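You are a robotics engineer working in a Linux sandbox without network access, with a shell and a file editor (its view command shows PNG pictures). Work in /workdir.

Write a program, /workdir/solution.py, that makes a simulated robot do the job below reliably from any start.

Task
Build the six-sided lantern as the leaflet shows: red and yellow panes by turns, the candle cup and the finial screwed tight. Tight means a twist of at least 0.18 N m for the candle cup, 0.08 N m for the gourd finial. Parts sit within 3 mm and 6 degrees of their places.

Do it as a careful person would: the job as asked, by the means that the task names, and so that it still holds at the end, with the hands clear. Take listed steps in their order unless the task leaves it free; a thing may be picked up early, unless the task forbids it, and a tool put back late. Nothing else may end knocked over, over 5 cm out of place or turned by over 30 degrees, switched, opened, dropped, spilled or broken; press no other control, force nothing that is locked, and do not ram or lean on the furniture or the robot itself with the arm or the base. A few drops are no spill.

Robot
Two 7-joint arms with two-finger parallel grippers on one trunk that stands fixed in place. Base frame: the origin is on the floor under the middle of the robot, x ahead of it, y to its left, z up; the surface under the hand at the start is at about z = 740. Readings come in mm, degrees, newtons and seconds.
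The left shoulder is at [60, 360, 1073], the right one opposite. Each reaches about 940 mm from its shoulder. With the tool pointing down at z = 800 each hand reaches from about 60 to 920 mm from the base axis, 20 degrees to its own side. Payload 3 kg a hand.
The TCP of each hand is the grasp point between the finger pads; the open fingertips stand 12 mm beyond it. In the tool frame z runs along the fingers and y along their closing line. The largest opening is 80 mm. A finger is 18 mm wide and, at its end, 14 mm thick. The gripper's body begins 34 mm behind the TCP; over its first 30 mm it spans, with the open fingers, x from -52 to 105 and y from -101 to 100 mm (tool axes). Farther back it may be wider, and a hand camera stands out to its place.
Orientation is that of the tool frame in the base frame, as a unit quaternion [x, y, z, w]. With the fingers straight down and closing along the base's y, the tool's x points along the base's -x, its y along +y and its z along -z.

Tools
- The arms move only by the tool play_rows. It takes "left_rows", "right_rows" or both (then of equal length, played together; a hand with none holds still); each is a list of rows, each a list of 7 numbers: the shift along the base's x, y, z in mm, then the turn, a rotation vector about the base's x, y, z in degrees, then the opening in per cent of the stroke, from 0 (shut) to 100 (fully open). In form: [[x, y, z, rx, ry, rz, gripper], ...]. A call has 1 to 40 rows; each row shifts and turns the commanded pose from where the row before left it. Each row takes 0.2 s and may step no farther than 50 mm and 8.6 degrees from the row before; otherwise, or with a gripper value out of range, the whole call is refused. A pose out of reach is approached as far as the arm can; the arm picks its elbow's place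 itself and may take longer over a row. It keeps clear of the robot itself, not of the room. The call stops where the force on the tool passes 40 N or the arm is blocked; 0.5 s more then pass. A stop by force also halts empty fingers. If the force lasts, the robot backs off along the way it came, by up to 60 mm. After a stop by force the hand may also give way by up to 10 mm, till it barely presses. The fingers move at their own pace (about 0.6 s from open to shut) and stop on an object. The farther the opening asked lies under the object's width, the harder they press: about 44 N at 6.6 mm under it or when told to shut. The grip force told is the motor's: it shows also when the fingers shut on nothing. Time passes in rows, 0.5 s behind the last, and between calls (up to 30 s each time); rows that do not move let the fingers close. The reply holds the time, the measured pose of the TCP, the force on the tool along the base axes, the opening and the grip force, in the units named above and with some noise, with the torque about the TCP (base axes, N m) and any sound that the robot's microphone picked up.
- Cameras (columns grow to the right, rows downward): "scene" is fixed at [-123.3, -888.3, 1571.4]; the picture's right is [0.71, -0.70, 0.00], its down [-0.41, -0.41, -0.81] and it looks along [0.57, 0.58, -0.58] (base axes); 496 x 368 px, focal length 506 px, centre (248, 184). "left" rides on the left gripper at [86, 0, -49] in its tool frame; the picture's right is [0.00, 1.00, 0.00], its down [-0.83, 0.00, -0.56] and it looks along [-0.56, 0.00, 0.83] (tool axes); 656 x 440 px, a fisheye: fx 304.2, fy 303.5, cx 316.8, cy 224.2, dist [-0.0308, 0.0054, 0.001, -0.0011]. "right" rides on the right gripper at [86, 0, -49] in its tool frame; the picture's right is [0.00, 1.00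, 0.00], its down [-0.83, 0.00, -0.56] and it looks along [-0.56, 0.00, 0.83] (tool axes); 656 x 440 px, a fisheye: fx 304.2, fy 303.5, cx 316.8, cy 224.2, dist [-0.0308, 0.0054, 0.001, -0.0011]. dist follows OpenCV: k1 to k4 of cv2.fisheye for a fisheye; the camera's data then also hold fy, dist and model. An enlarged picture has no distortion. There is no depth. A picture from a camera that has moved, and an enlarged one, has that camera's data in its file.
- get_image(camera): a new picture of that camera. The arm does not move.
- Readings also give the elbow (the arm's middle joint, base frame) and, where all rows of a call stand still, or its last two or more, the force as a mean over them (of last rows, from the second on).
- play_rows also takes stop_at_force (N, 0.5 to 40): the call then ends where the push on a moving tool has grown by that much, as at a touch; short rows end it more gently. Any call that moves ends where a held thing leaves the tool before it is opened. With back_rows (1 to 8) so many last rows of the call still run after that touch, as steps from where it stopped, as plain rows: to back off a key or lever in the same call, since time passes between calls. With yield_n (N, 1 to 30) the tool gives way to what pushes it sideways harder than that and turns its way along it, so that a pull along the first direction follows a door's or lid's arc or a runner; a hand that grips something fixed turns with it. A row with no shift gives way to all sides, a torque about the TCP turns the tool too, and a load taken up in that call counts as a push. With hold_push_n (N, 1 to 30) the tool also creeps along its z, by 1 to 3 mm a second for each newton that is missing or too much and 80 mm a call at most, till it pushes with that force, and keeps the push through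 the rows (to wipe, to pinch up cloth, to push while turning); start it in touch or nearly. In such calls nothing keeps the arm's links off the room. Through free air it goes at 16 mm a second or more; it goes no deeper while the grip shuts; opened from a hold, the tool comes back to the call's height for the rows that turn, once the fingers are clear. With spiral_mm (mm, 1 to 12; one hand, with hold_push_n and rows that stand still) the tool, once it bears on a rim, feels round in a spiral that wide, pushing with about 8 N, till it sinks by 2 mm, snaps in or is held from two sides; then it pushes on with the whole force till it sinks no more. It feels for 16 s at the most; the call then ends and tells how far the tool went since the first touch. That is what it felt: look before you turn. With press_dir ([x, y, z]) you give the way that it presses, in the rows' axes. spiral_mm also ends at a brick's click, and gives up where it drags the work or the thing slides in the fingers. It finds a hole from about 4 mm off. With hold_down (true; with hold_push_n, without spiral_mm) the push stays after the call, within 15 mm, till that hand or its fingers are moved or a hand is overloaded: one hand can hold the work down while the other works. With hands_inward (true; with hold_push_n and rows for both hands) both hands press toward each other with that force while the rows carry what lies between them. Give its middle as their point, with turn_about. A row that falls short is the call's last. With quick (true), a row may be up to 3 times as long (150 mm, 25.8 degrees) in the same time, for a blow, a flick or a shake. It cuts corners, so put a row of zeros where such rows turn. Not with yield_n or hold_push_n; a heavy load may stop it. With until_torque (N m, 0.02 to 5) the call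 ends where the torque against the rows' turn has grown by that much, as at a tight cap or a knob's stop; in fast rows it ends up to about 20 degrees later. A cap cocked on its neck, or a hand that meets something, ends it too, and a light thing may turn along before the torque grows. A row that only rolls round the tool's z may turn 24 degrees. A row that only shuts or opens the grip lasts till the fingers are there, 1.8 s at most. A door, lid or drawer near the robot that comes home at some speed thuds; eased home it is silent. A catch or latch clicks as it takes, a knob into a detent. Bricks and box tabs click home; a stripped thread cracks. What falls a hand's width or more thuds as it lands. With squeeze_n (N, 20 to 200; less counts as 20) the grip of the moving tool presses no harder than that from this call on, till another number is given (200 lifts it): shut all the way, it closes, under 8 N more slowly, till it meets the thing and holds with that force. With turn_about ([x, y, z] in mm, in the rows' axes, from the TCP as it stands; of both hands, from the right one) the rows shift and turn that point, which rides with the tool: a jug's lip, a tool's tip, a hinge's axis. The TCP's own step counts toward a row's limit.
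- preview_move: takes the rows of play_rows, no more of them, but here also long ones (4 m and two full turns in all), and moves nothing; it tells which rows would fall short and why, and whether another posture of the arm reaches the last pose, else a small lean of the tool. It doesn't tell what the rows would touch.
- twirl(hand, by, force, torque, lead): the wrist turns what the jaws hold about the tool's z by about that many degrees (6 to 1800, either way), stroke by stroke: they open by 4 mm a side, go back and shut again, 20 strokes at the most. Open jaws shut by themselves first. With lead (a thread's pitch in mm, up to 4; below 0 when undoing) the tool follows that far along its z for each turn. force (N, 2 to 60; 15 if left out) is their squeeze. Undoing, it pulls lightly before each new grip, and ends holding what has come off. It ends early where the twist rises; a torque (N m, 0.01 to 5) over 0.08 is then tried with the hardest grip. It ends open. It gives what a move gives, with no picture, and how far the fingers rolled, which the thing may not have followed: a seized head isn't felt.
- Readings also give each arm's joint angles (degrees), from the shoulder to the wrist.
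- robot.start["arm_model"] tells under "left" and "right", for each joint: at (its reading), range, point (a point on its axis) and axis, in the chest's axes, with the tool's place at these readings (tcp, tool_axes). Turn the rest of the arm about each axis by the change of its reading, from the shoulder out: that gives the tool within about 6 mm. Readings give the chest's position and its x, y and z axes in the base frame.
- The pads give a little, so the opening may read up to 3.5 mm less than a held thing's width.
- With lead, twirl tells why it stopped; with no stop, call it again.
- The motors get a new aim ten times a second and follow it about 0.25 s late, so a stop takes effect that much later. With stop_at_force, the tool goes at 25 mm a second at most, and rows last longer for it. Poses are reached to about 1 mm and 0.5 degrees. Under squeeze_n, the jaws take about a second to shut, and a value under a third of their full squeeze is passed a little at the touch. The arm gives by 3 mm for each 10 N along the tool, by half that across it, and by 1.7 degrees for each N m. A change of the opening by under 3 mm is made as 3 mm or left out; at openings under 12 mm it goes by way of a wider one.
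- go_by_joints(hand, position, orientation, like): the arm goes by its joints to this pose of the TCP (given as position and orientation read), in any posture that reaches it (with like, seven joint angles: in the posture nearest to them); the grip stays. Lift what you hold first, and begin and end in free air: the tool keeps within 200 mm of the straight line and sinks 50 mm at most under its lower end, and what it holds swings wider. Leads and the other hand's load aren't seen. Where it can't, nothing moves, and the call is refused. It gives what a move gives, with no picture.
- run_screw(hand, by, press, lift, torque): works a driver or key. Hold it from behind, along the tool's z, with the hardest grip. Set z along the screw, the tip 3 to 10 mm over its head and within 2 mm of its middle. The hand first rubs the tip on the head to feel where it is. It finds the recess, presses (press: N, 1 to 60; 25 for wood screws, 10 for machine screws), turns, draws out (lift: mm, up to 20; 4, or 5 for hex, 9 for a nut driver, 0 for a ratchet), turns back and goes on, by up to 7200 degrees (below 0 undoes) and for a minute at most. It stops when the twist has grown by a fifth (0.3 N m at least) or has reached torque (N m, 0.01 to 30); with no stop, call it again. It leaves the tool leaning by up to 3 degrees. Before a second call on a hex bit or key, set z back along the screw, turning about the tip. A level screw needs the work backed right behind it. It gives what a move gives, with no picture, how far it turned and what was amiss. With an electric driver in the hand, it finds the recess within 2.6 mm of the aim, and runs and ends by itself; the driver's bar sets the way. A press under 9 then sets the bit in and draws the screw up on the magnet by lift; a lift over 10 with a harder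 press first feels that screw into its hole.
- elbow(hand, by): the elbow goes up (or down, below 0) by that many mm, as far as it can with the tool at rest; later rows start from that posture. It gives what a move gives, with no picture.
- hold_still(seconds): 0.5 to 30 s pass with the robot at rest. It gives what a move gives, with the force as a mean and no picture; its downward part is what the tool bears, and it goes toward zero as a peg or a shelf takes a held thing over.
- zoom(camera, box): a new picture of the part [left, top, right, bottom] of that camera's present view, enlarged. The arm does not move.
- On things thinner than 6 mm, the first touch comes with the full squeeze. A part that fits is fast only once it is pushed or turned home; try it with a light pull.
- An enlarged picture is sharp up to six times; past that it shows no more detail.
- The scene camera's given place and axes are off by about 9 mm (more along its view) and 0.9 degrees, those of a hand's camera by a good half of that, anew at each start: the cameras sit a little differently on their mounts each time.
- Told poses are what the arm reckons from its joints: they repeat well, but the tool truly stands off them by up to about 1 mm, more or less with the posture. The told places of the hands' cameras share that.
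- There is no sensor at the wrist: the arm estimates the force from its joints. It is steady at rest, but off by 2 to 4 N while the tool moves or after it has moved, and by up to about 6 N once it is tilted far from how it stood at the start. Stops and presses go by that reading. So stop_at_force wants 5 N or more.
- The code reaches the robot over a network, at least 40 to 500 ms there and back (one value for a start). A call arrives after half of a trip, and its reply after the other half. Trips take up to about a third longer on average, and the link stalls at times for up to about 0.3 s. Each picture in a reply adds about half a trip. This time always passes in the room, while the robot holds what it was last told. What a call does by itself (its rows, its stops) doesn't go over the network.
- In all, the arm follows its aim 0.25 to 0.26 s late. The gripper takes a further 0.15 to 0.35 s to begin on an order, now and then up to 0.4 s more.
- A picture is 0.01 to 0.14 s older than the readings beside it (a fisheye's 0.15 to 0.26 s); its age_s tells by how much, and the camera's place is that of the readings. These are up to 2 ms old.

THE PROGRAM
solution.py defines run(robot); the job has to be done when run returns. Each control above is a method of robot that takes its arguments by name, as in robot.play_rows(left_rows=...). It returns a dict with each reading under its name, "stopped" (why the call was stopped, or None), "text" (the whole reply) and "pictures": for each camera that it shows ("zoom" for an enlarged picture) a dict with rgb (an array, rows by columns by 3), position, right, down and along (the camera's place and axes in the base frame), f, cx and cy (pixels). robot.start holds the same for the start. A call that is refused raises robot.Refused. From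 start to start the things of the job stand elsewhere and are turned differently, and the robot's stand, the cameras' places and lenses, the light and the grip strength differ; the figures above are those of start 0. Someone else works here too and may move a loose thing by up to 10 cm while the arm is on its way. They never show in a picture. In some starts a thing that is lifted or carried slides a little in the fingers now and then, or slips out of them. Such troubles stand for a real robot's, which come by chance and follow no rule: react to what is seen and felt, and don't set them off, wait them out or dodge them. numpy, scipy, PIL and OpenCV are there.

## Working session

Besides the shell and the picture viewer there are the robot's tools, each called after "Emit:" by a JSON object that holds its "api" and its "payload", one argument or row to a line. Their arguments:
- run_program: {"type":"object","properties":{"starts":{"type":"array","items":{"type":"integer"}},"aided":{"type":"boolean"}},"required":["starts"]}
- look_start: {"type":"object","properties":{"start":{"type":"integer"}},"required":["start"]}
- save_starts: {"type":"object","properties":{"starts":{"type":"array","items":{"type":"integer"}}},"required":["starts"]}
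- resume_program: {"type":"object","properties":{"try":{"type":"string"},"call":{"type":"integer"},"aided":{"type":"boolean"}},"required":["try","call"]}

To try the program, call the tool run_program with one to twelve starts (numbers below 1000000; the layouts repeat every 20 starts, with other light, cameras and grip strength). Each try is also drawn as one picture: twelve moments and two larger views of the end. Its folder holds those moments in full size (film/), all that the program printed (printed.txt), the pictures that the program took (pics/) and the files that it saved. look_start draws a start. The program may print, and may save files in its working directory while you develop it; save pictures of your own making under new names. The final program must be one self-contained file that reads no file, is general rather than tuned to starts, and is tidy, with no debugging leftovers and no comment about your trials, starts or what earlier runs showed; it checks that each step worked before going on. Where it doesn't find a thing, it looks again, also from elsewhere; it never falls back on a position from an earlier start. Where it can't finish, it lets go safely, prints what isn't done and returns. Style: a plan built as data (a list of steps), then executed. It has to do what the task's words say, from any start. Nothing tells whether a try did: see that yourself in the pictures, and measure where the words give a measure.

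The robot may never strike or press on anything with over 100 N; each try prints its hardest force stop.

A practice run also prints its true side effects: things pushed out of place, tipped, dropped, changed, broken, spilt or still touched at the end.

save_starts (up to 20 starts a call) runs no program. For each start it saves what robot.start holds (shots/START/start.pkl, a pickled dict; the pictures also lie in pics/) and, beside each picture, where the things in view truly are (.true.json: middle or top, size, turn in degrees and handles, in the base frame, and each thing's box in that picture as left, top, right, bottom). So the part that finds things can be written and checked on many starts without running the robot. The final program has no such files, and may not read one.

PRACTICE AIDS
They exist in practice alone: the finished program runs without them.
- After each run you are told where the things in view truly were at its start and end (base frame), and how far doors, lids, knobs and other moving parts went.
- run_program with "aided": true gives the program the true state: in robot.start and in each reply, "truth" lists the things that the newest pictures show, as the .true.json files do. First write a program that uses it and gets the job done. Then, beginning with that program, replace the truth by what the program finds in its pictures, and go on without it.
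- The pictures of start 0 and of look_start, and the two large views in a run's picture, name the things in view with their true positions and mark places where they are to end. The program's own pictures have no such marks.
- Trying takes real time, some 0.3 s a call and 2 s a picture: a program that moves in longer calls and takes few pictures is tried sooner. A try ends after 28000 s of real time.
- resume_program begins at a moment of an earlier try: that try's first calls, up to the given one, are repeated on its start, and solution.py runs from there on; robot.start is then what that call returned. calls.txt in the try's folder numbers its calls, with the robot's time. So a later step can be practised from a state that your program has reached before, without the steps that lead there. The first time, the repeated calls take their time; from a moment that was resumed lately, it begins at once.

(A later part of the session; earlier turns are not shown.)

```bash
cd /workdir && cat src/c_vision.py src/d_world.py
```

```text
# ------------------------------------------------------------------ pictures

class View:
    """A picture from a hand's camera; near holds the shapes of the fingers and their load in the tool frame."""

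    def __init__(self, picture, tool, mount, near=(), felt=None):
        self.rgb = picture["rgb"].astype(np.float32)
        self.soft = cv2.GaussianBlur(self.rgb, (0, 0), 0.8)
        self.size = np.array(self.rgb.shape[1::-1])
        self.focal = np.array([picture["f"], picture.get("fy", picture["f"])])
        self.centre = np.array([picture["cx"], picture["cy"]])
        self.dist = picture.get("dist") if picture.get("model") == "fisheye" else None
        self.tool, self.camera, self.near, self.felt = tool, tool @ mount, near, felt

    def bend(self, angle):
        return angle * (1 + sum(k * angle ** (2 * i + 2) for i, k in enumerate(self.dist)))

    def project(self, points):
        """The pixels of points given in the camera's frame."""
        flat, depth = points[..., :2], points[..., 2:]
        if self.dist is None:
            return flat / np.maximum(depth, 1.0) * self.focal + self.centre
        radius = np.maximum(np.linalg.norm(flat, axis=-1, keepdims=True), 1e-9)
        return flat / radius * self.bend(np.minimum(np.arctan2(radius, depth), 1.5)) * self.focal + self.centre

    def pixels(self, points):
        return self.project(apply(inverse(self.camera), points))

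    def inside(self, pixels, margin=2.0):
        good = ((pixels >= margin) & (pixels <= self.size - 1 - margin)).all(-1)
        if self.dist is not None:
            good &= np.linalg.norm((pixels - self.centre) / self.focal, axis=-1) < 1.0
        return good

    def hand(self):
        """The fingers and their load in the base frame."""
        return joined(self.near).moved(self.tool).plain()

    def silhouette(self, points, margin=0):
        """The pixels covered by the convex hull of these points."""
        mask = np.zeros(self.rgb.shape[:2], np.uint8)
        points = apply(inverse(self.camera), points)
        if (points[:, 2] > 5).sum() > 2:
            corners = np.clip(self.project(points[points[:, 2] > 5]), -3000, 3000)
            line = cv2.convexHull(np.rint(corners).astype(np.int32))
            cv2.fillConvexPoly(mask, line, 1)
            cv2.polylines(mask, [line], True, 1, 2 * margin + 1)
        return mask > 0

    @cached_property
    def open_pixels(self):
        """The pixels that show the room rather than the hand or the lens's rim."""
        pixels = np.dstack(np.meshgrid(*map(np.arange, self.size)))
        hand = [self.silhouette(apply(self.tool, shape.corners), 3) for shape in self.near]
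        return self.inside(pixels, 1) & ~np.any(hand, 0)

    @cached_property
    def chroma(self):
        soft = cv2.GaussianBlur(self.rgb, (0, 0), 2.0 if self.dist is None else 0.8) + 4
        return np.log(soft[..., [0, 2]] / soft[..., 1:2])

    def felt_chroma(self):
        """The colour in which this camera shows the felt, if it shows enough of it."""
        green = (self.chroma.max(2) < -0.04) & (self.chroma.sum(2) < -0.25) & (self.soft[..., 1] > 30)
        return np.median(self.chroma[green], 0) if green.mean() > 0.03 else self.felt

    @cached_property
    def labels(self):
        """Each pixel's nearest tint; the felt's counts only where it is close."""
        distance = np.stack([np.linalg.norm(self.chroma - self.felt - tint, axis=2) for tint in TINTS.values()])
        distance[0] = np.where(distance[0] < 0.115, 0, 9)
        return np.where(self.open_pixels, distance.argmin(0), -1)

    def tinted(self, *tints):
        return np.isin(self.labels, [list(TINTS).index(tint) for tint in tints])


def sample(image, pixels):
    pixels = np.asarray(pixels, np.float32)
    return cv2.remap(image, pixels[..., 0], pixels[..., 1], cv2.INTER_LINEAR, borderMode=cv2.BORDER_REPLICATE)


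def hidden(points, shape, slack=0.01):
    """Which points lie behind the shape, both in the camera's frame."""
    a, b, c = (shape.corners[shape.faces[:, k]] for k in range(3))
    normals = np.cross(b - a, c - a)
    offsets = (normals * a).sum(1)
    front = offsets < -1e-6
    a, b, c, normals, offsets = a[front], b[front], c[front], normals[front], offsets[front]
    hit = points @ normals.T * (1 - slack) < offsets
    for first, second in ((a, b), (b, c), (c, a)):
        hit &= points @ np.cross(first, second).T <= 0
    return hit.any(1)


def visible_marks(view, shape, frame, others, count, balanced=False):
    """Points spread over the edges that show: their edges' corners and their shares of the way.

    If balanced, each direction in the picture gets as many, so that the ends of a thin thing count.
    """
    body = shape.moved(frame)
    first, second, left, right, crease = shape.edges.T
    facing = [(body.normals[face] * body.corners[first]).sum(1) < 0 for face in (left, right)]
    shows = (facing[0] != facing[1]) | ((crease > 0) & facing[0])
    ends = shape.edges[shows, :2]
    rays = unit(body.corners[ends])
    length = np.linalg.norm(rays[:, 1] - rays[:, 0], axis=1)
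    if balanced:
        ways = unit(np.diff(view.project(body.corners[ends]), axis=1)[:, 0])
        length = length / ((ways @ ways.T) ** 8 @ length + 1e-6)
    total = np.r_[0, np.cumsum(length)]
    way = (np.arange(count) + 0.5) / count * total[-1]
    which = np.minimum(np.searchsorted(total, way) - 1, len(ends) - 1)
    share = ((way - total[which]) / np.maximum(length[which], 1e-9))[:, None]
    ends = ends[which]
    points = body.corners[ends[:, 0]] * (1 - share) + body.corners[ends[:, 1]] * share
    keep = view.inside(view.project(points), 4) & (points[:, 2] > 15)
    keep[keep] = ~hidden(points[keep], body + others.moved(inverse(view.camera)))
    return ends[keep], share[keep]


def edge_strength(view, pixels, normals, offsets):
    """How strongly the colour changes across each mark, at each offset along its normal."""
    line = pixels[:, None] + normals[:, None] * offsets[:, :, None]
    sideways = normals[:, None, ::-1] * [1, -1]
    colour = sum(sample(view.soft, line + k * sideways) for k in (-2.0, 0.0, 2.0)) / 3
    slope = np.linalg.norm(np.gradient(colour, axis=1), axis=2)
    return slope * view.inside(line), colour.mean(2)


class Marks:
    """The edge marks of a shape in several views, and what the pictures hold across them."""

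    def __init__(self, shape, views, others, place, state, free, count, balanced):
        self.parts, self.views = [], views
        trials = [state] + [state + 0.01 * np.eye(len(state))[k] for k in free]
        for index, frames in enumerate(zip(*map(place, trials))):
            view = views[index]
            ends, share = visible_marks(view, shape, frames[0], others[index], count, balanced)
            start, end = shape.corners[ends[:, 0]], shape.corners[ends[:, 1]]
            points = start + (end - start) * share
            pixels = [view.project(apply(frame, points)) for frame in frames]
            along = unit(view.project(apply(frames[0], points + 0.05 * unit(end - start))) - pixels[0])
            normals = along[:, ::-1] * [1, -1]
            slopes = np.stack([((p - pixels[0]) * normals).sum(1) / 0.01 for p in pixels[1:]], 1)
            self.parts.append((pixels[0], normals, slopes))
        self.slopes = np.vstack([part[2] for part in self.parts])

    def scan(self, reach):
        """Reads the pictures up to reach pixels to both sides of every mark."""
        self.reach = reach
        offsets = np.arange(-reach, reach + 1.0)
        read = [edge_strength(view, pixels, normals, np.tile(offsets, (len(pixels), 1)))
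                for view, (pixels, normals, _) in zip(self.views, self.parts) if len(pixels)]
        slope, level = (np.vstack(column) for column in zip(*read))
        before, after = np.roll(slope, 1, 1), np.roll(slope, -1, 1)
        peak = (slope > before) & (slope >= after)
        peak[:, [0, -1]] = False
        contrast = slope / (level + 25)
        self.worth = peak * np.clip((contrast - 0.02) / 0.07, 0, 1)
        self.where = offsets + peak * 0.5 * (after - before) / np.maximum(2 * slope - before - after, 1e-6)

    def search(self, mean, spread, tries=1200):
        """The step that puts most marks on edges, by ever narrower random trials."""
        rows = np.arange(len(self.slopes))
        distance = np.abs(np.arange(-self.reach, self.reach + 1))
        best = np.zeros(len(mean))
        seeds = mean + RANDOM.standard_normal((tries * 2, len(mean))) * spread
        for narrow in (0.2, 0.1, 0.05):
            width = max(1.0, self.reach * narrow * 0.5)
            bell = -0.5 * (distance[distance <= 3 * width] / width) ** 2
            table = np.exp(ndimage.grey_dilation(np.log(self.worth + 1e-3), structure=bell[None]))
            table[:, [0, -1]] = 0
            seeds[0] = best
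            column = np.clip(np.rint(seeds @ self.slopes.T).astype(int) + self.reach, 0, 2 * self.reach)
            score = table[rows, column].mean(1) - 0.002 * (((seeds - mean) / spread) ** 2).sum(1)
            elite = seeds[np.argsort(-score)[:30]]
            best = elite[0]
            seeds = elite[RANDOM.integers(30, size=tries)]
            seeds = seeds + RANDOM.standard_normal(seeds.shape) * spread * narrow
        return best

    def settle(self, step, mean, spread, widths):
        """Robust least squares from a step on; returns it with each mark's weight."""
        rows = np.arange(len(self.slopes))
        for width in widths:
            miss = self.where - (self.slopes @ step)[:, None]
            likely = self.worth * np.exp(-0.5 * (miss / width) ** 2)
            column = likely.argmax(1)
            weight, self.found = likely[rows, column], self.where[rows, column]
            weighted = self.slopes.T * weight / (2 * width ** 2)
            self.certainty = weighted @ self.slopes + np.diag(spread ** -2.0)
            step = np.linalg.solve(self.certainty, weighted @ self.found + mean / spread ** 2)
        return step, weight


@dataclass
class Fit:
    state: np.ndarray
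    support: float
    marks: int
    pose: np.ndarray = None


def fit_state(shape, views, place, spread, others=None, count=350, searches=2, balanced=False):
    """Fits the numbers that place(numbers) turns into the shape's frame in each camera's frame."""
    spread = np.array(spread, float)
    free = np.flatnonzero(spread)
    others = [view.hand() + others if others else view.hand() for view in views]
    state, support, total = np.zeros(len(spread)), 0.0, 0
    for stage in range(searches + 2):
        marks = Marks(shape, views, others, place, state, free, count, balanced)
        total = len(marks.slopes)
        if total < 12:
            return Fit(state, 0.0, total)
        step = np.zeros(len(free))
        if stage < searches:
            wide = spread[free] * 0.4 ** stage
            doubt = np.percentile(np.linalg.norm(marks.slopes * wide, axis=1), 80)
            marks.scan(int(np.clip(2.5 * doubt, 6, 90)))
            step = marks.search(step, wide)
            widths = np.geomspace(max(2.5, marks.reach / 15), 1.5, 6)
        else:
            marks.scan(8)
            widths = (2.5, 2.0, 1.5, 1.2, 1.2, 1.2)
        step, weight = marks.settle(step, -state[free], spread[free], widths)
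        state[free] += step
        support = float(weight.mean())
    return Fit(state, support, total)


def fit_pose(shape, views, pose, spread, others=None, axes=None, **options):
    """Fits a shape's base-frame pose; spread is the doubt in shift and turn along the given axes."""
    axes = np.eye(3) if axes is None else axes[:3, :3]
    cameras = [inverse(view.camera) for view in views]

    def moved(state):
        return nudged(pose, np.r_[axes @ state[:3], axes @ state[3:]])

    fit = fit_state(shape, views, lambda state: [camera @ moved(state) for camera in cameras],
                    spread, others, **options)
    fit.pose = moved(fit.state)
    return fit



# ------------------------------------------------------------------ the table

CELL = 4.0
GRID = np.stack(np.meshgrid(np.arange(180, 1220, CELL), np.arange(-860, 560, CELL), [TABLE], indexing="ij"), -1)[:, :, 0]
CLUTTER_HEIGHT = 66.0


def from_above(views, images, height=0.0):
    """The views' images laid on the grid at a height over the table, and where each view sees it."""
    pixels = [view.pixels(GRID + height * UP) for view in views]
    seen = np.array([view.inside(at) & (sample(view.open_pixels.astype(np.float32), at) > 0.99)
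                     for view, at in zip(views, pixels)])
    return np.array([sample(image.astype(np.float32), at) for image, at in zip(images, pixels)]) * seen, seen


def bare_felt(views):
    """The cells that some view shows to be bare."""
    return from_above(views, [view.tinted("felt") for view in views])[0].max(0) > 0.8


def covered(points):
    """The cells under the convex hull of these points."""
    cells = np.rint((points[:, :2] - GRID[0, 0, :2]) / CELL).astype(np.int32)[:, ::-1].copy()
    return cv2.fillConvexPoly(np.zeros(GRID.shape[:2], np.uint8), cv2.convexHull(cells), 1) > 0


def headroom(frame, boxes):
    """How high the lowest corner of some boxes lies over the table."""
    return float((boxes * frame[2, :3]).min(1).sum(1).min() + frame[2, 3] - TABLE)


def clearance(points, frame, boxes, enough=25.0):
    """The least distance between points and boxes that are given in a frame."""
    local = frame[:3, :3].T @ points.T - (frame[:3, 3] @ frame[:3, :3])[:, None]
    near = (local > boxes.min((0, 1))[:, None] - enough) & (local < boxes.max((0, 1))[:, None] + enough)
    local, boxes = local[:, near[0] & near[1] & near[2]].astype(np.float32), boxes.astype(np.float32)[..., None]
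    squares = sum((local[k] - local[k].clip(boxes[:, 0, k], boxes[:, 1, k])) ** 2 for k in range(3))
    return float(np.sqrt(squares.min(initial=enough ** 2)))


def shaft(points, frame, boxes):
    """The least clearance of boxes on their way straight up from a frame."""
    return min(clearance(points, shift(z=height) @ frame, boxes) for height in (0, 25, 60, 100, 140))


class World:
    """What is known of the table: its felt, the things on it, and the clutter that has no model."""

    def __init__(self):
        self.things = [Thing(kind) for kind in (BASE, ROOF, HOLDER, PAN, CUP, FINIAL, CANDLE)]
        self.table = self.clutter = self.seen = np.zeros(GRID.shape[:2], bool)

    def all(self, *kinds):
        return [thing for thing in self.things if thing.kind in kinds]

    def the(self, kind):
        return self.all(kind)[0]

    def riders(self, host):
        return [thing for thing in self.things if thing.rides_on(host)]

    def seated(self, seat):
        return next((thing for thing in self.things if thing.seat is seat), None)

    def holder_seats(self, part):
        """The free slots of the holder as seats for a part, if it is a pane."""
        taken = [origin(pane.local) for pane in self.things if pane.stowed and pane is not part]
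        return [Seat(part.kind, HOLDER, slot, TONGUE) for slot in HOLDER_SLOTS
                if part.kind in PANES and all(norm(origin(slot) - point) > 20 for point in taken)]

    def standing(self, *but):
        """The things whose place is known and that no hand carries."""
        return [thing for thing in self.things if thing.pose is not None and not thing.root.host and thing not in but]

    def assembly(self, host):
        """A thing's shape with all that sits on it, which hides edges but adds none."""
        load = [(SWAY.shape if thing.stowed else self.assembly(thing)).moved(thing.local).plain()
                for thing in self.things if thing.host is host]
        return joined([host.kind.shape] + load)

    def obstacles(self, *but):
        """Points on everything that the hand has to keep off."""
        cells = GRID[::2, ::2][self.clutter[::2, ::2]]
        columns = [cells + UP * height for height in np.arange(CLUTTER_HEIGHT, 0, -16)]
        return np.vstack(columns + [apply(thing.pose, thing.body.dots) for thing in self.standing(*but)])

    def map_table(self, views):
        patches, _ = ndimage.label(ndimage.binary_opening(bare_felt(views), iterations=2))
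        felt = np.isin(patches, np.flatnonzero(np.bincount(patches[patches > 0], minlength=1) > 400))
        if not felt.any():
            raise Trouble("the table is not in sight")
        corners = cv2.boxPoints(cv2.minAreaRect(GRID[felt][:, :2].astype(np.float32)))
        self.table = covered(corners)

    def map_clutter(self, views):
        strange = [~np.any([view.tinted("felt")] + [view.silhouette(thing.hull, 3) for thing in self.standing()], 0)
                   for view in views]
        shown, seen = from_above(views, strange)
        self.clutter = ndimage.binary_opening((shown.max(0) > 0.5) & self.table & ~bare_felt(views), iterations=2)
        self.seen = seen.any(0)

    def free_spots(self, radius, *but):
        """Points of the felt with that much room, each with its distance from the nearest thing."""
        taken = np.any([self.clutter] + [covered(thing.hull) for thing in self.standing(*but)], 0)
        room, rim = (ndimage.distance_transform_edt(np.pad(cells, 1))[1:-1:5, 1:-1:5] * CELL
                     for cells in (~taken, self.table & self.seen))
        good = (room > radius + 12) & (rim > radius + 5)
        return list(zip(GRID[::5, ::5][good], np.minimum(room, rim + 40)[good]))
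```

```bash
cd /workdir && cat src/f_arm.py src/g_lookout.py
```

```text
# ------------------------------------------------------------------ arms

STILL = np.zeros(6)


class Arm:
    """One arm with its gripper and its camera."""

    def __init__(self, robot, side, readings, world):
        self.robot, self.side, self.readings, self.world = robot, side, readings, world
        self.sign = 1 if side == "left" else -1
        self.shoulder = np.array(robot.start["chest position"]) + [60, 360 * self.sign, 0]
        self.mount, self.calibrated = LENS.copy(), False
        self.fisheye = View(robot.start["pictures"][side], self.pose, self.mount)
        self.felt = self.fisheye.felt_chroma()
        self.asked = self.opening

    def read(self, name):
        return self.readings[f"{self.side}_{name}"]

    @property
    def pose(self):
        frame = shift(*self.read("position"))
        frame[:3, :3] = Rotation.from_quat(self.read("orientation")).as_matrix()
        return frame

    @property
    def opening(self):
        return self.read("grip_width")

    @property
    def held(self):
        return next((thing for thing in self.world.things if thing.host is self), None)

    def load(self):
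        """The shapes of what the hand carries, in the tool frame."""
        return [thing.kind.shape.moved(inverse(self.pose) @ thing.pose) for thing in self.world.riders(self)]

    def bulk(self):
        """The hand and its load as boxes in the tool frame."""
        load = [[shape.corners.min(0), shape.corners.max(0)] for shape in self.load()]
        return np.array([*hand_boxes(self.opening), *load])

    def call(self, control, **arguments):
        try:
            reply = getattr(self.robot, control)(**arguments)
        except self.robot.Refused as refusal:
            raise Trouble(f"{control} was refused: {refusal}") from None
        self.readings.update({key: value for key, value in reply.items() if key.startswith(HANDS)})
        return reply

    # Reach

    def twist(self, tool):
        """The tool's yaw, counted so that the wrist can pass from any such value to any other."""
        middle = self.middle_yaw(origin(tool))
        return middle + wrap(tool_yaw(aligning(tool[:3, 2], -UP) @ tool) - middle)

    def middle_yaw(self, point):
        """The yaw at which the wrist is in the middle of its range."""
        return bearing(point - self.shoulder) - 45 * self.sign

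    def slack(self, tool):
        """How far, roughly, a pose lies within the arm's reach and the wrist's range."""
        outward = unit((origin(tool) - self.shoulder) * [1, 1, 0])
        flange = origin(tool) - 207 * tool[:3, 2]
        wrist = flange - 88 * unit(outward - tool[:3, 2] * (outward @ tool[:3, 2]))
        stretch = norm(wrist - self.shoulder)
        return min(715 - stretch, stretch - 230, 2 * (148 - abs(self.twist(tool) - self.middle_yaw(origin(tool)))))

    def between(self, start, goal, step, spin):
        """Poses on the straight way to the goal, the goal included."""
        yaws = [self.twist(tool) for tool in (start, goal)]
        leans = [difference(np.eye(4), inverse(tool_pose(origin(tool), yaw)) @ tool)[3:]
                 for tool, yaw in zip((start, goal), yaws)]
        way, swing = origin(goal) - origin(start), abs(yaws[1] - yaws[0]) + norm(leans[1] - leans[0])
        count = int(np.ceil(max(norm(way) / step, swing / spin, 1e-6)))
        return [tool_pose(origin(start) + way * share, yaws[0] + (yaws[1] - yaws[0]) * share)
                @ turn(*(leans[0] + (leans[1] - leans[0]) * share)) for share in np.arange(1, count + 1) / count]

    def steps(self, stations, step, spin):
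        """The steps of the commanded pose through these stations, with a short rest at each."""
        poses = [self.pose]
        for station in stations:
            if norm(difference(poses[-1], station)) > 0.05:
                poses += self.between(poses[-1], station, step, spin) + [station]
        return [difference(a, b) for a, b in zip(poses, poses[1:])]

    def rows(self, steps):
        opening = float(np.clip(self.asked / 0.8, 0, 100))
        return {f"{self.side}_rows": [[*map(float, np.round(step, 3)), opening] for step in steps]}

    def reaches(self, *stations):
        """Whether the arm can pass through these poses from where it is."""
        steps = [step for step in self.steps(stations, 300, 60) if norm(step) > 0.01]
        try:
            return "every row is in reach" in self.call("preview_move", **self.rows(steps or [STILL]))["text"]
        except Trouble:
            return False

    # Moving

    def play(self, steps, **options):
        """Plays steps of the commanded pose; returns why they were stopped, if they were."""
        for first in range(0, len(steps), 40):
            stopped = self.call("play_rows", **self.rows(steps[first:first + 40]), **options)["stopped"]
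            self.mind_load(stopped)
            if stopped:
                return stopped
        return None

    def mind_load(self, stopped=None):
        """Notes if the load has left the fingers."""
        thing = self.held
        if thing and (self.opening < 1.5 or "left the tool" in (stopped or "")):
            thing.forget()
            raise Trouble(f"the {thing.kind.name} slipped out of the fingers")

    def go(self, *stations, step=32.0, **options):
        """Moves through free air, makes up for what a push has left in the commanded pose, and checks the arrival."""
        for way in (stations, stations[-1:]):
            stopped = self.play(self.steps(way, step, 8.0) + [STILL], **options)
            miss = difference(self.pose, stations[-1])
            if stopped:
                break
            if norm(miss[:3]) < 3 and norm(miss[3:]) < 2.5:
                return
        raise Trouble(f"the {self.side} hand did not arrive: {stopped or 'out of reach'}")

    def feel(self, goal, force, step=2.5):
        """Moves slowly towards a pose; returns whether something stopped the hand."""
        return self.play(self.steps([goal], step, 3.0), stop_at_force=force) is not None

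    def route(self, goal):
        """The stations of the way up, across and down that passes lowest over what is in the way."""
        points, boxes = self.world.obstacles(), self.bulk()
        for level in max(self.pose[2, 3], goal[2, 3]) + np.arange(0, 400, 12.0):
            up, over = (placed(tool, [*tool[:2, 3], level]) for tool in (self.pose, goal))
            if all(headroom(tool, boxes) > 10 and clearance(points, tool, boxes) > 11
                   for tool in [over, up] + self.between(up, over, 12, 6)):
                return [up, over, goal]
        raise Trouble("there is no free way")

    def travel(self, goal):
        self.go(*self.route(goal))

    def rise(self, height, **options):
        self.go(shift(z=height) @ self.pose, step=12, **options)

    def steer(self, goal, point=(0, 0, 0), tolerance=0.35):
        """Corrects the pose until a point of the tool frame stands right under or over its goal."""
        for _ in range(7):
            miss = difference(self.pose @ shift(*point), goal @ shift(*point))
            turned = norm(miss[3:]) > 0.7
            if norm(miss[:2]) < tolerance and abs(miss[2]) < 0.8 and not turned:
                return
            self.play(self.steps([goal if turned else shift(*miss[:3]) @ self.pose], 10, 4))

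    def roll(self, angle, speed, **options):
        """Turns the tool about the vertical at no more than that many degrees a row."""
        count = max(int(np.ceil(abs(angle) / speed)), 1)
        return self.play([np.r_[0, 0, 0, 0, 0, angle / count]] * count, **options)

    def mean_torque(self, **options):
        """The torque reading, averaged over small clockwise steps because it scatters anew after each move."""
        readings = []
        for _ in range(10):
            self.roll(-1.6, 0.8, **options)
            readings.append(self.read("torque")[2])
        return float(np.mean(readings[2:]))

    def ease_off(self):
        """Takes back a downward push, which would drive the hand on once the fingers open."""
        for _ in range(3):
            push = min(self.read("wrist_force")[2], 15)
            if push > 3.5:
                self.play([np.r_[0, 0, 0.35 * push, 0, 0, 0]])

    def fingers(self, opening, **options):
        """Opens or shuts the fingers, and once more if a stop by force has halted them."""
        self.asked = opening
        if self.play([STILL] * 2, **options):
            self.play([STILL] * 2, **options)

    def park(self):
        self.travel(tool_pose((380, 520 * self.sign, 1120), 0))

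    # Looking

    def look_at(self, point, distance, yaw, pitch=0.0):
        """Turns the camera on a point, as nearly from this side and distance as reach and room allow."""
        points, boxes = self.world.obstacles(), self.bulk()
        choices = itertools.product((0, 40, 90, 150), range(-160, 181, 20), {pitch, 0, -18})
        for extra, swing, lean in sorted(choices, key=lambda c: c[0] / 2 + abs(c[1]) + 2 * abs(c[2] - pitch)):
            tool = viewpoint(point, distance + extra, yaw + swing, lean)
            if (self.slack(tool) > 12 and headroom(tool, boxes) > 75
                    and all(clearance(points, shift(z=z) @ tool, boxes) > 22 for z in (0, 60))):
                return self.travel(tool)
        raise Trouble("there is no place to look from")

    def view(self, picture, with_load=True):
        """The view of a picture; its own axes tell the tool's turn more finely than the readings do."""
        axes = Rotation.from_matrix(np.c_[picture["right"], picture["down"], picture["along"]] @ LENS[:3, :3].T)
        tool = self.pose
        tool[:3, :3] = axes.as_matrix()
        return View(picture, tool, self.mount, finger_shapes(self.opening) + self.load() * with_load, self.felt)

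    def wide_view(self):
        view = self.view(self.call("get_image", camera=self.side)["pictures"][self.side])
        self.felt = view.felt = view.felt_chroma()
        return view

    def close_view(self, points, margin=10.0, with_load=True):
        """An enlarged view that holds these points."""
        pixels = self.fisheye.project(apply(inverse(self.pose @ self.mount), points))
        low = np.clip(pixels.min(0) - margin, (40, 0), self.fisheye.size - 100)
        high = np.clip(pixels.max(0) + margin, low + 50, self.fisheye.size - (40, 0))
        reply = self.call("zoom", camera=self.side, box=[int(edge) for edge in (*low, *high)])
        self.mind_load()
        return self.view(reply["pictures"]["zoom"], with_load)


def viewpoint(point, distance, yaw, pitch=0.0):
    """The tool pose whose camera looks straight at the point from that far."""
    return shift(*point) @ placed(tool_pose((0, 0, 0), yaw, pitch) @ LENS, 0) @ shift(z=-distance) @ inverse(LENS)


# ------------------------------------------------------------------ looking

SURVEY = [(720, -400), (700, -60), (450, 140), (450, -170), (450, -480)]


class Lookout:
    """Keeps the picture of the world true with the camera of the arm in use."""

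    def __init__(self, robot):
        readings = dict(robot.start)
        self.world = World()
        self.arms = [Arm(robot, side, readings, self.world) for side in ("right", "left")]

    def partner(self, arm):
        return self.arms[arm is self.arms[0]]

    def use(self, arm):
        """Changes to an arm, with the other one out of its way."""
        if arm is not self.arm:
            self.arm.park()
            self.arm = arm
        if not arm.calibrated:
            self.calibrate()
        return arm

    def overview(self, offset=0.0):
        """Wide views of the whole table."""
        views = []
        for x, y in SURVEY:
            tool = tool_pose((x - offset, y + offset, 1090), 0, 15)
            while self.arm.slack(tool) < 10:
                tool = shift(*unit((self.arm.shoulder - origin(tool)) * [1, 1, 0]) * 20) @ tool
            self.arm.travel(tool)
            views.append(self.arm.wide_view())
        return views

    def survey(self):
        """Finds everything on the table: the large things first, and the small ones with the calibrated camera."""
        world, arm = self.world, self.arm
        self.arms[1].park()
        views = self.overview(RANDOM.uniform(0, 40) if world.table.any() else 0.0)
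        self.find_large_things(views)
        self.calibrate()
        for view in views:
            view.camera = view.tool @ arm.mount
        self.find_large_things(views)
        arm.wide_view()
        panes = sorted(world.all(*PANES), key=lambda pane: redness(pane, views, world))
        for pane, kind in zip(panes, [YELLOW] * 3 + [RED] * 3):
            pane.kind = kind
        for thing in world.all(PAN, CUP, FINIAL, CANDLE):
            if thing.pose is None and not self.seek(thing, views, thorough=False):
                self.search(thing)
        world.map_clutter(views)

    def find_large_things(self, views):
        world = self.world
        world.things = [Thing(kind) for kind in (BASE, ROOF, HOLDER, PAN, CUP, FINIAL, CANDLE)]
        world.things += [Thing(RED, slot, world.the(HOLDER)) for slot in HOLDER_SLOTS]
        world.map_table(views)
        world.things += [Thing(LEAFLET, pose) for pose in find_leaflets(views, world)]
        if not self.seek(world.the(HOLDER), views):
            raise Trouble("the holder is not in sight")
        things, fits = world.all(BASE, ROOF), []
        for spot in likely_spots(BASE, views, world, (20,), 3):
            nearest = sorted(views, key=lambda view: norm(view.pixels(spot) - view.centre))[:2]
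            fits.append([recognise(thing, spot, nearest, world) for thing in things])
        pairs = [(first[0], second[1]) for first, second in itertools.permutations(fits, 2)]
        pair = max(pairs, key=lambda pair: pair[0].support + pair[1].support, default=None)
        if pair is None or min(fit.support for fit in pair) < 0.2:
            raise Trouble("the base or the roof is not in sight")
        for thing, fit in zip(things, pair):
            thing.put(fit.pose)

    def calibrate(self):
        """Finds how the camera sits on the hand by looking at the base from three sides."""
        arm, base = self.arm, self.world.the(BASE)
        for _ in range(2):
            pose, views = self.located(base).pose, []
            for twist, pitch in ((120, 0), (30, 22), (-60, 0)):
                arm.look_at(base.middle, 210, arm.middle_yaw(base.middle) + twist * arm.sign, pitch)
                views.append(arm.close_view(base.hull, 22))
                if pitch:
                    arm.wide_view()

            def place(state):
                return [inverse(view.camera @ nudged(np.eye(4), state[6:])) @ nudged(pose, state[:6]) for view in views]

            fits = [fit_state(self.world.assembly(base), views, place, [5, 5, 0, 0, 0, 2, 4, 4, 6, 0.7, 0.7, 0.7],
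                              searches=4) for _ in range(3)]
            fit = max(fits, key=lambda fit: fit.support)
            if fit.support > 0.5:
                arm.mount, arm.calibrated = arm.mount @ nudged(np.eye(4), fit.state[6:]), True
                return base.put(nudged(pose, fit.state[:6]))
            base.forget()
        raise Trouble(f"the {arm.side} camera could not be calibrated")

    def seek(self, thing, views, thorough=True):
        """Tries the spots where wide views suggest a missing thing; returns whether it was found."""
        world, kind = self.world, thing.kind
        if kind is HOLDER:
            fit = find_holder(views, world)
            return fit.support > 0.4 and self.found(thing, fit.pose)
        heights = (20,) if kind in (BASE, ROOF) else (4, 14, 28, 44) + (65, 90, 120, 150) * thorough
        for spot in likely_spots(kind, views, world, heights, 3 if thorough else 5):
            self.examine(spot, [other for other in world.things if other.pose is None and other.host is None
                                and other.kind.tints == kind.tints], thorough)
            if thing.pose is not None:
                return True
        return False

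    def examine(self, spot, missing, thorough):
        """Looks closely at a spot, from two sides if thorough, and notes which of the missing things is there."""
        arm, views = self.arm, []
        radius = max(thing.kind.radius for thing in missing)
        yaw = np.clip(arm.twist(arm.pose), *(arm.middle_yaw(spot) + np.array([-100, 100])))
        for side in (0, -90 * np.sign(yaw - arm.middle_yaw(spot)))[:1 + thorough]:
            arm.look_at(spot, 200 + radius / 2, yaw + side, 8)
            views.append(arm.close_view(around(spot, radius * 1.15 + 12)))
        fits = [(recognise(thing, spot, views, self.world), thing) for thing in missing]
        if thorough and max(fit.support for fit, _ in fits) < 0.8:
            fits += [(recognise(thing, spot, views, self.world, True), thing) for thing in missing if thing.kind is not BASE]
        fit, thing = max(fits, key=lambda pair: pair[0].support)
        if fit.support > (0.35 if thorough else 0.55):
            self.found(thing, fit.pose)

    @staticmethod
    def found(thing, pose):
        """Notes a thing's pose; of those that look alike it takes the one nearest to how the thing last stood."""
        if thing.kind is BASE and thing.last_pose is not None:
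            pose = min((pose @ turn(z=spin) for spin in range(0, 360, 60)),
                       key=lambda frame: norm(difference(frame, thing.last_pose)[3:]))
        thing.put(pose)
        return True

    def fell_into_seat(self, thing):
        """Looks whether a lost part stands in its seat or in the holder, if it was last over one of them."""
        for seat in filter(None, [thing.goal, *self.world.holder_seats(thing)]):
            host = self.world.the(seat.host)
            if host.pose is not None and norm((origin(host.pose @ seat.frame) - origin(thing.last_pose))[:2]) < 25:
                thing.put(host.pose @ shift(z=seat.thread) @ seat.frame, host, seat)
                with contextlib.suppress(Trouble):
                    self.confirm(thing, seat.thread, proof=0.55)
                return thing.pose is not None
        return False

    def search(self, thing):
        """Looks for a thing around the place where it last was, and then all over the table."""
        arm = self.arm
        thing.forget()
        if thing.last_pose is not None:
            if self.fell_into_seat(thing):
                return
            point, views = np.r_[apply(thing.last_pose, thing.kind.middle)[:2], TABLE + 20], []
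            yaws = arm.middle_yaw(point) + np.array([-110, 0, 110])
            for yaw in sorted(yaws, reverse=bool(arm.twist(arm.pose) > yaws[1])):
                arm.look_at(point, 300, yaw, 5)
                views.append(arm.wide_view())
            if self.seek(thing, views):
                return
        if not self.seek(thing, self.overview(RANDOM.uniform(0, 40))):
            raise Trouble(f"the {thing.kind.name} is nowhere to be seen")

    def located(self, thing):
        """The thing, after a search for it, or for what it sits on, if its place is not known."""
        if thing.pose is None:
            self.search(thing.root)
        return thing

    def track(self, thing, views):
        """Corrects a thing's place if the views show it near there; returns whether they do."""
        level = resting(thing.kind, thing.pose)
        pose = level if norm(level - thing.pose) < 2 else thing.pose
        for doubt in (2.0, 7.0, 12.0):
            fit = refit(thing, pose, views, self.world, doubt)
            if fit.support > 0.45:
                thing.correct(fit.pose)
                return True
        return False

    def check(self, thing):
        """Looks from here whether a thing is still at its place; if not, it is searched for."""
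        if not self.track(thing, [self.arm.close_view(thing.hull, 22)]):
            self.search(thing.root)

    def measure_grip(self):
        """Finds how the held part sits in the fingers, where it may have slid or swung; returns whether it could."""
        arm, part = self.arm, self.arm.held
        view, shape = arm.close_view(part.hull, 30, with_load=False), part.kind.shape.moved(part.local)
        options = dict(axes=view.tool, balanced=part.kind in PANES)
        near = fit_pose(shape, [view], view.tool, (1.2, 0.4, 1.2, 0.7, 1.5, 0.7), **options)
        far = [fit_pose(shape, [view], shift(z=-slide) @ view.tool, (4, 0.5, 5, 1, spin, 1), searches=3, **options)
               for slide, spin in ((0, 4), (0, 8), (0, 14), (10, 8), (20, 8))]
        fit = max([near] + far, key=lambda other: other.support + 0.05 * (other is near))
        if fit.support > 0.35:
            part.local = inverse(view.tool) @ fit.pose @ part.local
        return fit.support > 0.35

    def confirm(self, part, raised=0.0, proof=0.4):
        """Makes sure that a part stands at its seat, or as far over it as a loose thread leaves it.

        If the first view leaves a doubt, a second one from another side is added.
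        """
        arm, host, seat, views = self.arm, part.host, part.seat, []
        yaw = arm.twist(arm.pose)
        if part.kind in PANES:
            yaw += np.sign(wrap(bearing(host.middle - part.middle) - yaw)) * 50
        for side in (0, 90 if yaw < arm.middle_yaw(part.middle) else -90):
            arm.look_at(part.middle, 150 + part.kind.radius / 2 + abs(side) / 2, yaw + side)
            views.append(arm.close_view(np.vstack([part.hull, host.hull]), 15))
            present = self.track(host, views)
            goal = shift(z=raised) @ host.pose @ seat.frame
            fit = refit(part, goal, views, self.world, 1.0, anyhow=True)
            if side and fit.support < 0.6:
                fit = max(fit, refit(part, goal, views, self.world, 6.0, anyhow=True), key=lambda other: other.support)
            miss = origin(fit.pose) - origin(goal)
            if (fit.support > proof and fit.marks > 50 and norm(miss[:2]) < 4 and abs(miss[2]) < 3
                    and misalignment(part.kind, fit.pose, goal) < 5 + PLAY * (part.stowed or part.kind is ROOF)):
                return
        if not present:
            before = host.pose
            self.search(host.root)
            if norm(difference(before, host.pose)) > 5:
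                return self.confirm(part, raised, proof)
        part.put(fit.pose)
        if fit.support < 0.6 or fit.marks < 100:
            part.forget()
        raise Trouble(f"the {part.kind.name} is not at its seat")

    def measure_seated(self, part):
        """The exact pose of a part on its host, from two opposite sides so that the camera's errors cancel."""
        arm, host, views = self.arm, part.host, []
        points = np.vstack([part.hull, host.hull])
        yaws = arm.middle_yaw(host.middle) + np.array([-90, 90])
        for yaw in sorted(yaws, key=lambda yaw: abs(yaw - arm.twist(arm.pose))):
            arm.look_at((part.middle + host.middle) / 2, 260, yaw)
            views.append(arm.close_view(points, 15))
        if not self.track(host, views):
            host.forget()
            raise Trouble(f"the {host.kind.name} has been moved")
        fits = [refit(part, part.pose, views, self.world, doubt, anyhow=True) for doubt in (1.0, 3.0, 3.0)]
        fit = max(fits, key=lambda fit: fit.support)
        if fit.support < 0.4:
            raise Trouble(f"the {part.kind.name} is not seen on the {host.kind.name}")
        return fit.pose
```

```bash
cd /workdir && sed -n 1,330p src/h_builder.py
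```

```text
# ------------------------------------------------------------------ building

# Where a pane's tongue feels for its slot, along and across the camera's line of sight.
PROBES = [(0, 0), (0.9, 0), (2.2, 0), (-1.5, 0), (0, 1.4), (0, -1.4), (4, 0), (-3.5, 0)]
MEETING_POINT = (470, 0, 1020)
STRIDE = 10


@dataclass
class Grasp:
    """A way for an arm to take a part: the tool in the part's frame, and the pose that the fingers give the part."""
    arm: Arm
    frame: np.ndarray
    pose: np.ndarray
    width: float
    opening: float
    merit: float

    @property
    def tool(self):
        return self.pose @ self.frame


def holds(kind, pose):
    """All the tool poses, in a part's frame, that take it from above, each with its width and its awkwardness."""
    if kind in PANES:
        closings = [(spin, kind.width, height) for spin in (0, 180) for height in (kind.grip, 60, TONGUE)]
        closings += [(spin, 50.0, height) for spin in (90, 270) for height in (kind.flank, 85, 60, 45, 30)]
    else:
        level = bearing(pose[2, :3]) if tilt(pose) > 3 else 0.0
        closings = [(level + spin, kind.width, kind.grip) for spin in range(0, 360, 15)]
    for (spin, width, height), skew in itertools.product(closings, range(-180, 180, 15)):
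        frame = tool_pose((0, 0, kind.flank if skew and height == kind.grip else height), spin, skew)
        tool = pose @ frame
        if tool[2, 2] < -0.65 and (abs(tool[2, 1]) < 0.3 or kind in PANES):
            yield frame, width, abs(skew) / 3 + 30 * abs(tool[2, 1]) + (kind.grip - height) / 4


def pushed(frame, half, finger, way):
    """The motions of a rectangle on the felt, one for each stride, while a finger pushes it along a way."""
    start, spread = frame, 0.8 * half @ half
    for travel in np.arange(2, 201, 2):
        point = apply(inverse(frame), finger + way * travel)[:2]
        depths = half - np.abs(point)
        if depths.min() > 0:
            inward, lever = -np.sign(point) * np.eye(2)[depths.argmin()], np.array([-point[1], point[0]])
            mobility = np.eye(2) + np.outer(lever, lever) / spread
            force = np.linalg.solve(mobility, way[:2] @ frame[:2, :2])
            force = inward + np.clip(force / max(force @ inward, 1e-3) * (inward == 0), -0.5, 0.5)
            force *= depths.min() / (inward @ mobility @ force)
            frame = frame @ shift(*force) @ turn(z=np.degrees(lever @ force / spread))
        if travel % STRIDE == 0:
            yield frame @ inverse(start)


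def slides(kind, pose):
    """The straight strokes that push a pane or carry another part: start, direction and the motion at each stride."""
    dots = apply(pose, kind.dots)
    if kind not in PANES:
        start = np.r_[apply(pose, kind.middle)[:2], max(dots[:, 2].min(), dots[:, 2].max() - 35)]
        for way in (turn(z=angle)[:3, 0] for angle in range(0, 360, 15)):
            yield start, way, (shift(*way * travel) for travel in range(STRIDE, 201, STRIDE))
        return
    centre, size, angle = cv2.minAreaRect(dots[:, :2].astype(np.float32))
    for side, share, slant in itertools.product(range(4), (0, -0.4, 0.4, -0.75, 0.75), (0, -25, 25)):
        frame, half = shift(*centre) @ turn(z=angle + 90 * side), np.roll(size, side) / 2
        start, way = apply(frame, (-half[0], share * half[1], 0)), (frame @ turn(z=slant))[:3, 0]
        gaps = np.linalg.norm((dots - start)[:, :2], axis=1)
        start[2] = dots[gaps < gaps.min() + 6, 2].min()
        yield start, way, pushed(frame, half, start, way)


def footholds(kind, start, way, boxes):
    """The tool poses at the start of a stroke, each after its awkwardness, the least awkward first."""
    rated = []
    for spin, pitch in itertools.product(range(0, 360, 30), (0, -22, 22, 40)):
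        tool = tool_pose(start, bearing(way) + spin, pitch)
        if kind in PANES:
            tips = apply(tool, [(x, y, 12) for x in (-9, 9) for y in (-14, 14)])
            tool = shift(*(start - 7 * way - tips[tips @ way > (tips @ way).max() - 2].mean(0))) @ tool
        tool = shift(z=start[2] + 2 - TABLE - headroom(tool, boxes[FINGERS])) @ tool
        if headroom(tool, boxes[BODY]) > 6:
            rated.append((abs(pitch) / 4 + 8 * (kind in PANES and spin % 90 > 0), tool))
    return sorted(rated, key=lambda pair: pair[0])


def flattened(kind, pose):
    """How a thing comes to rest on the table from a pose: a pane on a face, anything else as it is."""
    if kind in PANES:
        face = pose[:3, 1] * (1 if pose[2, 1] > 0 else -1)
        pose = placed(aligning(face, UP) @ pose, apply(pose, kind.middle)) @ shift(*-kind.middle)
    return resting(kind, pose)


def hover(tool, top):
    """The pose on the way to a grasp from which the part is looked at once more."""
    back = tool @ shift(z=-20)
    return shift(z=max(top + 32, TABLE + 95, back[2, 3]) - back[2, 3]) @ back


class Builder(Lookout):
    """Takes the parts, seats them and screws them tight."""

    # Planning

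    def grasps(self, part):
        """The grasps for which there is reach and room, best first.

        For a pane in the holder the fingers open wide enough for any lean, and they best set it upright.
        """
        others, own = self.world.obstacles(part), apply(part.pose, part.kind.dots)
        others = others[np.linalg.norm(others - part.middle, axis=1) < 400]
        found = []
        for lean in (0, -3, 3, -6, 6) if part.stowed else (0,):
            pose = part.pose @ leaning(lean)
            spares = [3.7 * (PLAY + abs(lean)) + spare for spare in (14, 7)] if part.stowed else [24, 10]
            for frame, width, awkward in holds(part.kind, pose):
                if part.stowed and (awkward > 12 or width > part.kind.width):
                    continue
                for spare, lift in itertools.product(spares, (0, 3, 6, 9)):
                    opening, tool = min(width + spare, 79.5), pose @ frame
                    boxes = hand_boxes(opening)
                    tool = shift(z=max(lift, 0.7 - headroom(tool, boxes[FINGERS]))) @ tool
                    if headroom(tool, boxes[BODY]) < 2 or clearance(own, tool, boxes) < 2.5:
                        continue
                    room = min(clearance(others, tool, boxes), shaft(others, tool @ shift(z=-20), boxes))
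                    if room > 2:
                        merit = min(room, 14) - awkward - abs(lean) - 5 * (spare < spares[0]) - lift * part.stowed
                        found += [Grasp(arm, inverse(pose) @ tool, pose, width, opening,
                                        merit + min(arm.slack(tool), 60) / 6 + 6 * (arm is self.arm))
                                  for arm in self.arms if arm.slack(tool) > 0]
                        break
        return sorted(found, key=lambda grasp: -grasp.merit)

    def seatings(self, arm, part, frame, width, seat):
        """The poses in the host's frame, best first, that an arm can give a part held in this way."""
        if seat.host is BASE and part.kind in PANES and width > 10:
            return []
        host, shut, boxes = self.world.the(seat.host), hand_boxes(width), hand_boxes(width + 8)
        points = self.world.obstacles(part)
        points = points[np.linalg.norm(points - apply(host.pose, origin(seat.frame)), axis=1) < 400]
        rated = []
        for spin in np.arange(0, 360, seat.kind.symmetry or 15):
            local = shift(z=seat.thread) @ seat.frame @ turn(z=spin)
            tool = host.pose @ local @ frame
            slack = min(arm.slack(tool), arm.slack(shift(z=40) @ tool))
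            if slack > 0 and tool[2, 2] < -0.45 and headroom(tool, boxes) > 3:
                room = min(clearance(points, tool, boxes), shaft(points, tool, shut))
                turning = abs(arm.twist(tool) - arm.twist(arm.pose)) if part.host is arm else 0
                if room > 0.5:
                    rated.append((min(room, 14) + min(slack, 60) / 5 - turning / 40, local))
        return [local for _, local in sorted(rated, key=lambda pair: -pair[0])]

    def meeting(self, giver, part, frame, width):
        """Where a pane held by its edges can pass to the other hand: both tools' poses and the new grasp, or None."""
        taker = self.partner(giver)
        top = tool_pose(MEETING_POINT, 0, 0, -40 * taker.sign)
        hand = np.vstack([box(*corners.T.ravel()).dots(12) for corners in hand_boxes(30)])
        for spin in (0, 180) if part.kind in PANES and width > 10 else ():
            grasp = tool_pose((0, 0, part.kind.grip), spin)
            tool = top @ inverse(grasp) @ frame
            if (tool[2, 2] < -0.4 and giver.slack(tool) > 0 and clearance(apply(top, hand), tool, hand_boxes(64)) > 20
                    and any(self.seatings(taker, part, grasp, part.kind.width, seat)
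                            for seat in [part.goal, *self.world.holder_seats(part)])):
                return tool, top, grasp
        return None

    def onward(self, part):
        """The grasps that lead to a part's goal, to the other hand or to the holder, with the tool's pose there."""
        def leading_to(seats):
            for grasp, seat in itertools.product(grasps, seats):
                for local in self.seatings(grasp.arm, part, grasp.frame, grasp.width, seat)[:1]:
                    yield grasp, self.world.the(seat.host).pose @ local @ grasp.frame

        grasps = self.grasps(part)
        yield from leading_to([part.goal])
        for grasp in grasps:
            if meeting := self.meeting(grasp.arm, part, grasp.frame, grasp.width):
                yield grasp, meeting[0]
        yield from leading_to([] if part.stowed else self.world.holder_seats(part))

    def promising(self, part, pose):
        """Whether a part could be taken on towards its goal if it were left at this pose."""
        local, host, seat = part.local, part.host, part.seat
        part.put(flattened(part.kind, pose))
        leads_on = any(self.onward(part))
        part.local, part.host, part.seat = local, host, seat
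        return leads_on

    def plan_grasp(self, part):
        """A grasp that leads on, failing that any grasp, failing that None; its arm is put to use."""
        top = part.hull[:, 2].max()
        for grasp, tool in self.onward(part):
            above = hover(grasp.tool, top)
            if self.use(grasp.arm).reaches(above, grasp.tool, above, shift(z=40) @ tool, tool):
                return grasp
        return next((grasp for grasp in self.grasps(part)
                     if self.use(grasp.arm).reaches(hover(grasp.tool, top), grasp.tool)), None)

    def plan_tow(self, part, boxes):
        """The tool pose and the stroke that best bring a part into the open; the arm for it is put to use."""
        kind, points = part.kind, self.world.obstacles(part)
        points, own = points[np.linalg.norm(points - part.middle, axis=1) < 450], apply(part.pose, kind.dots)

        def crowding(pose):
            local, margin = apply(inverse(pose), points), (1, 3, 1)
            inside = ((local > kind.bounds[0] - margin) & (local < kind.bounds[1] + margin)).all(1)
            return inside.sum() + (covered(apply(pose, kind.hull)) & ~self.world.table).sum() / 20

        def openness(pose):
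            tool = tool_pose((*apply(pose, kind.middle)[:2], TABLE + 12), bearing(pose[:3, 2]))
            reach = max(arm.slack(tool_pose(origin(tool), arm.middle_yaw(origin(tool)))) for arm in self.arms)
            return clearance(points, tool, np.array([[(0, -68, -275), (0, 68, -75)]]), 80) + min(reach - 30, 0)

        def able(tool, stroke):
            return [arm for arm in (self.arm, self.partner(self.arm))
                    if min(arm.slack(tool), arm.slack(shift(*stroke) @ tool)) > 5]

        options, limit = [], 1.5 * crowding(part.pose)
        for start, way, motions in () if part.stowed else slides(kind, part.pose):
            poses = list(itertools.takewhile(lambda pose: crowding(pose) <= limit, (m @ part.pose for m in motions)))
            reached = 1
            for awkward, tool in footholds(kind, start, way, boxes) if len(poses) > 1 else ():
                if reached < len(poses) and min(shaft(points, tool, boxes), shaft(own, tool, boxes)) > 2:
                    for index, pose in enumerate(poses):
                        stroke = way * STRIDE * (index + 1)
                        if not able(tool, stroke) or clearance(points, shift(*stroke) @ tool, boxes) < 2:
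                            break
                        if index >= reached and shaft(points, shift(*stroke) @ tool, boxes) > 2:
                            options.append((openness(pose) - awkward - index / 3, tool, stroke, pose))
                            reached = index + 1
        options.sort(key=lambda option: -option[0])
        choice = (option for option in options[:36:3] if self.promising(part, option[3]))
        for _, tool, stroke, _ in itertools.chain(choice, options):
            for arm in able(tool, stroke):
                if self.use(arm).reaches(shift(z=60) @ tool, tool, shift(*stroke) @ tool):
                    return tool, stroke
        part.root.forget()
        raise Trouble(f"there is no way to take the {kind.name}")

    def open_spots(self, part):
        """Spots of free felt for a part, best first: roomy, near and in reach of both arms."""
        def merit(pair):
            spot, room = pair
            reach = [min(arm.slack(tool_pose(spot, arm.middle_yaw(spot))), 80) for arm in self.arms]
            return min(room, 130) + sum(reach) / 3 - norm(spot - part.middle) / 8

        spots = []
        for spot, _ in sorted(self.world.free_spots(part.kind.radius, part), key=merit, reverse=True):
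            if all(norm(spot - other) > 30 for other in spots):
                spots.append(spot)
        return spots

    # Taking and leaving

    def take(self, part, seat):
        """Looks at a part once more from over it, grips it and lifts it, unless it turns up at its seat."""
        part.goal = seat
        for _ in range(6):
            if self.located(part).seat is seat:
                return
            grasp = self.plan_grasp(part)
            if grasp is None:
                self.tow(part)
                continue
            arm, before = self.arm, part.pose
            arm.fingers(grasp.opening)
            arm.travel(hover(grasp.tool, part.hull[:, 2].max()))
            above = arm.pose
            self.check(part.host or part)
            if norm(difference(above, arm.pose)) < 3 and norm(difference(before, part.pose)) < 7:
                break
        else:
            raise Trouble(f"the {part.kind.name} does not stay in its place")
        tool = part.pose @ inverse(before) @ grasp.tool
        try:
            self.grip(tool, grasp.width)
        except Trouble:
            part.forget()
            raise
        part.put(arm.pose @ inverse(grasp.frame), arm)
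        way = part.pose[:3, 2] if tilt(part.pose) < 12 else UP
        arm.go(shift(*way * 22) @ arm.pose, step=8, stop_at_force=25)

    def tow(self, part):
        """Brings a part that there is no room to take into the open: a pane is pushed, another part loosely held."""
        opening = 0 if part.kind in PANES else min(2 * part.kind.radius + 14, 79.5)
        tool, stroke = self.plan_tow(part, hand_boxes(opening))
        arm = self.arm
        arm.fingers(opening)
        arm.travel(shift(z=25) @ tool)
        part.put(shift(*stroke * 0.8) @ part.pose)
        part.forget()
        if arm.feel(shift(z=-5) @ tool, 6, 2):
            arm.play([np.r_[0, 0, 1.5, 0, 0, 0], STILL])
        if opening:
            arm.fingers(0, squeeze_n=20)
            arm.rise(5)
        arm.feel(shift(*stroke) @ arm.pose, 15, 5)
        if opening:
            arm.feel(shift(z=-6) @ arm.pose, 6)
            arm.fingers(opening)
        arm.rise(40)

    def grip(self, tool, width):
        """Feels down to a pose and shuts the fingers on something of that width."""
        arm = self.arm
        if arm.feel(tool @ shift(z=-20), 10, 5) or arm.feel(tool @ shift(z=-3), 8, 4):
            raise Trouble("the fingers met something on their way down")
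        arm.steer(tool @ shift(z=-3), tolerance=0.6)
        if arm.feel(shift(*(origin(tool) - origin(arm.pose))) @ arm.pose, 7, 1.5):
            arm.play([np.r_[0, 0, 1.5, 0, 0, 0], STILL])
        self.shut(width)

    def shut(self, width):
        self.arm.fingers(0, squeeze_n=40)
        if not width - 4.5 < self.arm.opening < width + 3:
            raise Trouble(f"the fingers shut to {self.arm.opening:.0f} mm instead of {width:.0f} mm")

    def let_go(self, pose, host=None, seat=None):
        """Opens the fingers, notes where that leaves the part, and draws the hand back."""
        arm = self.arm
        arm.held.put(pose, host, seat)
        arm.ease_off()
        arm.fingers(arm.opening + 10)
        arm.go(arm.pose @ shift(z=-12), shift(z=18) @ arm.pose @ shift(z=-12), step=12)

    def insert(self, seat):
```

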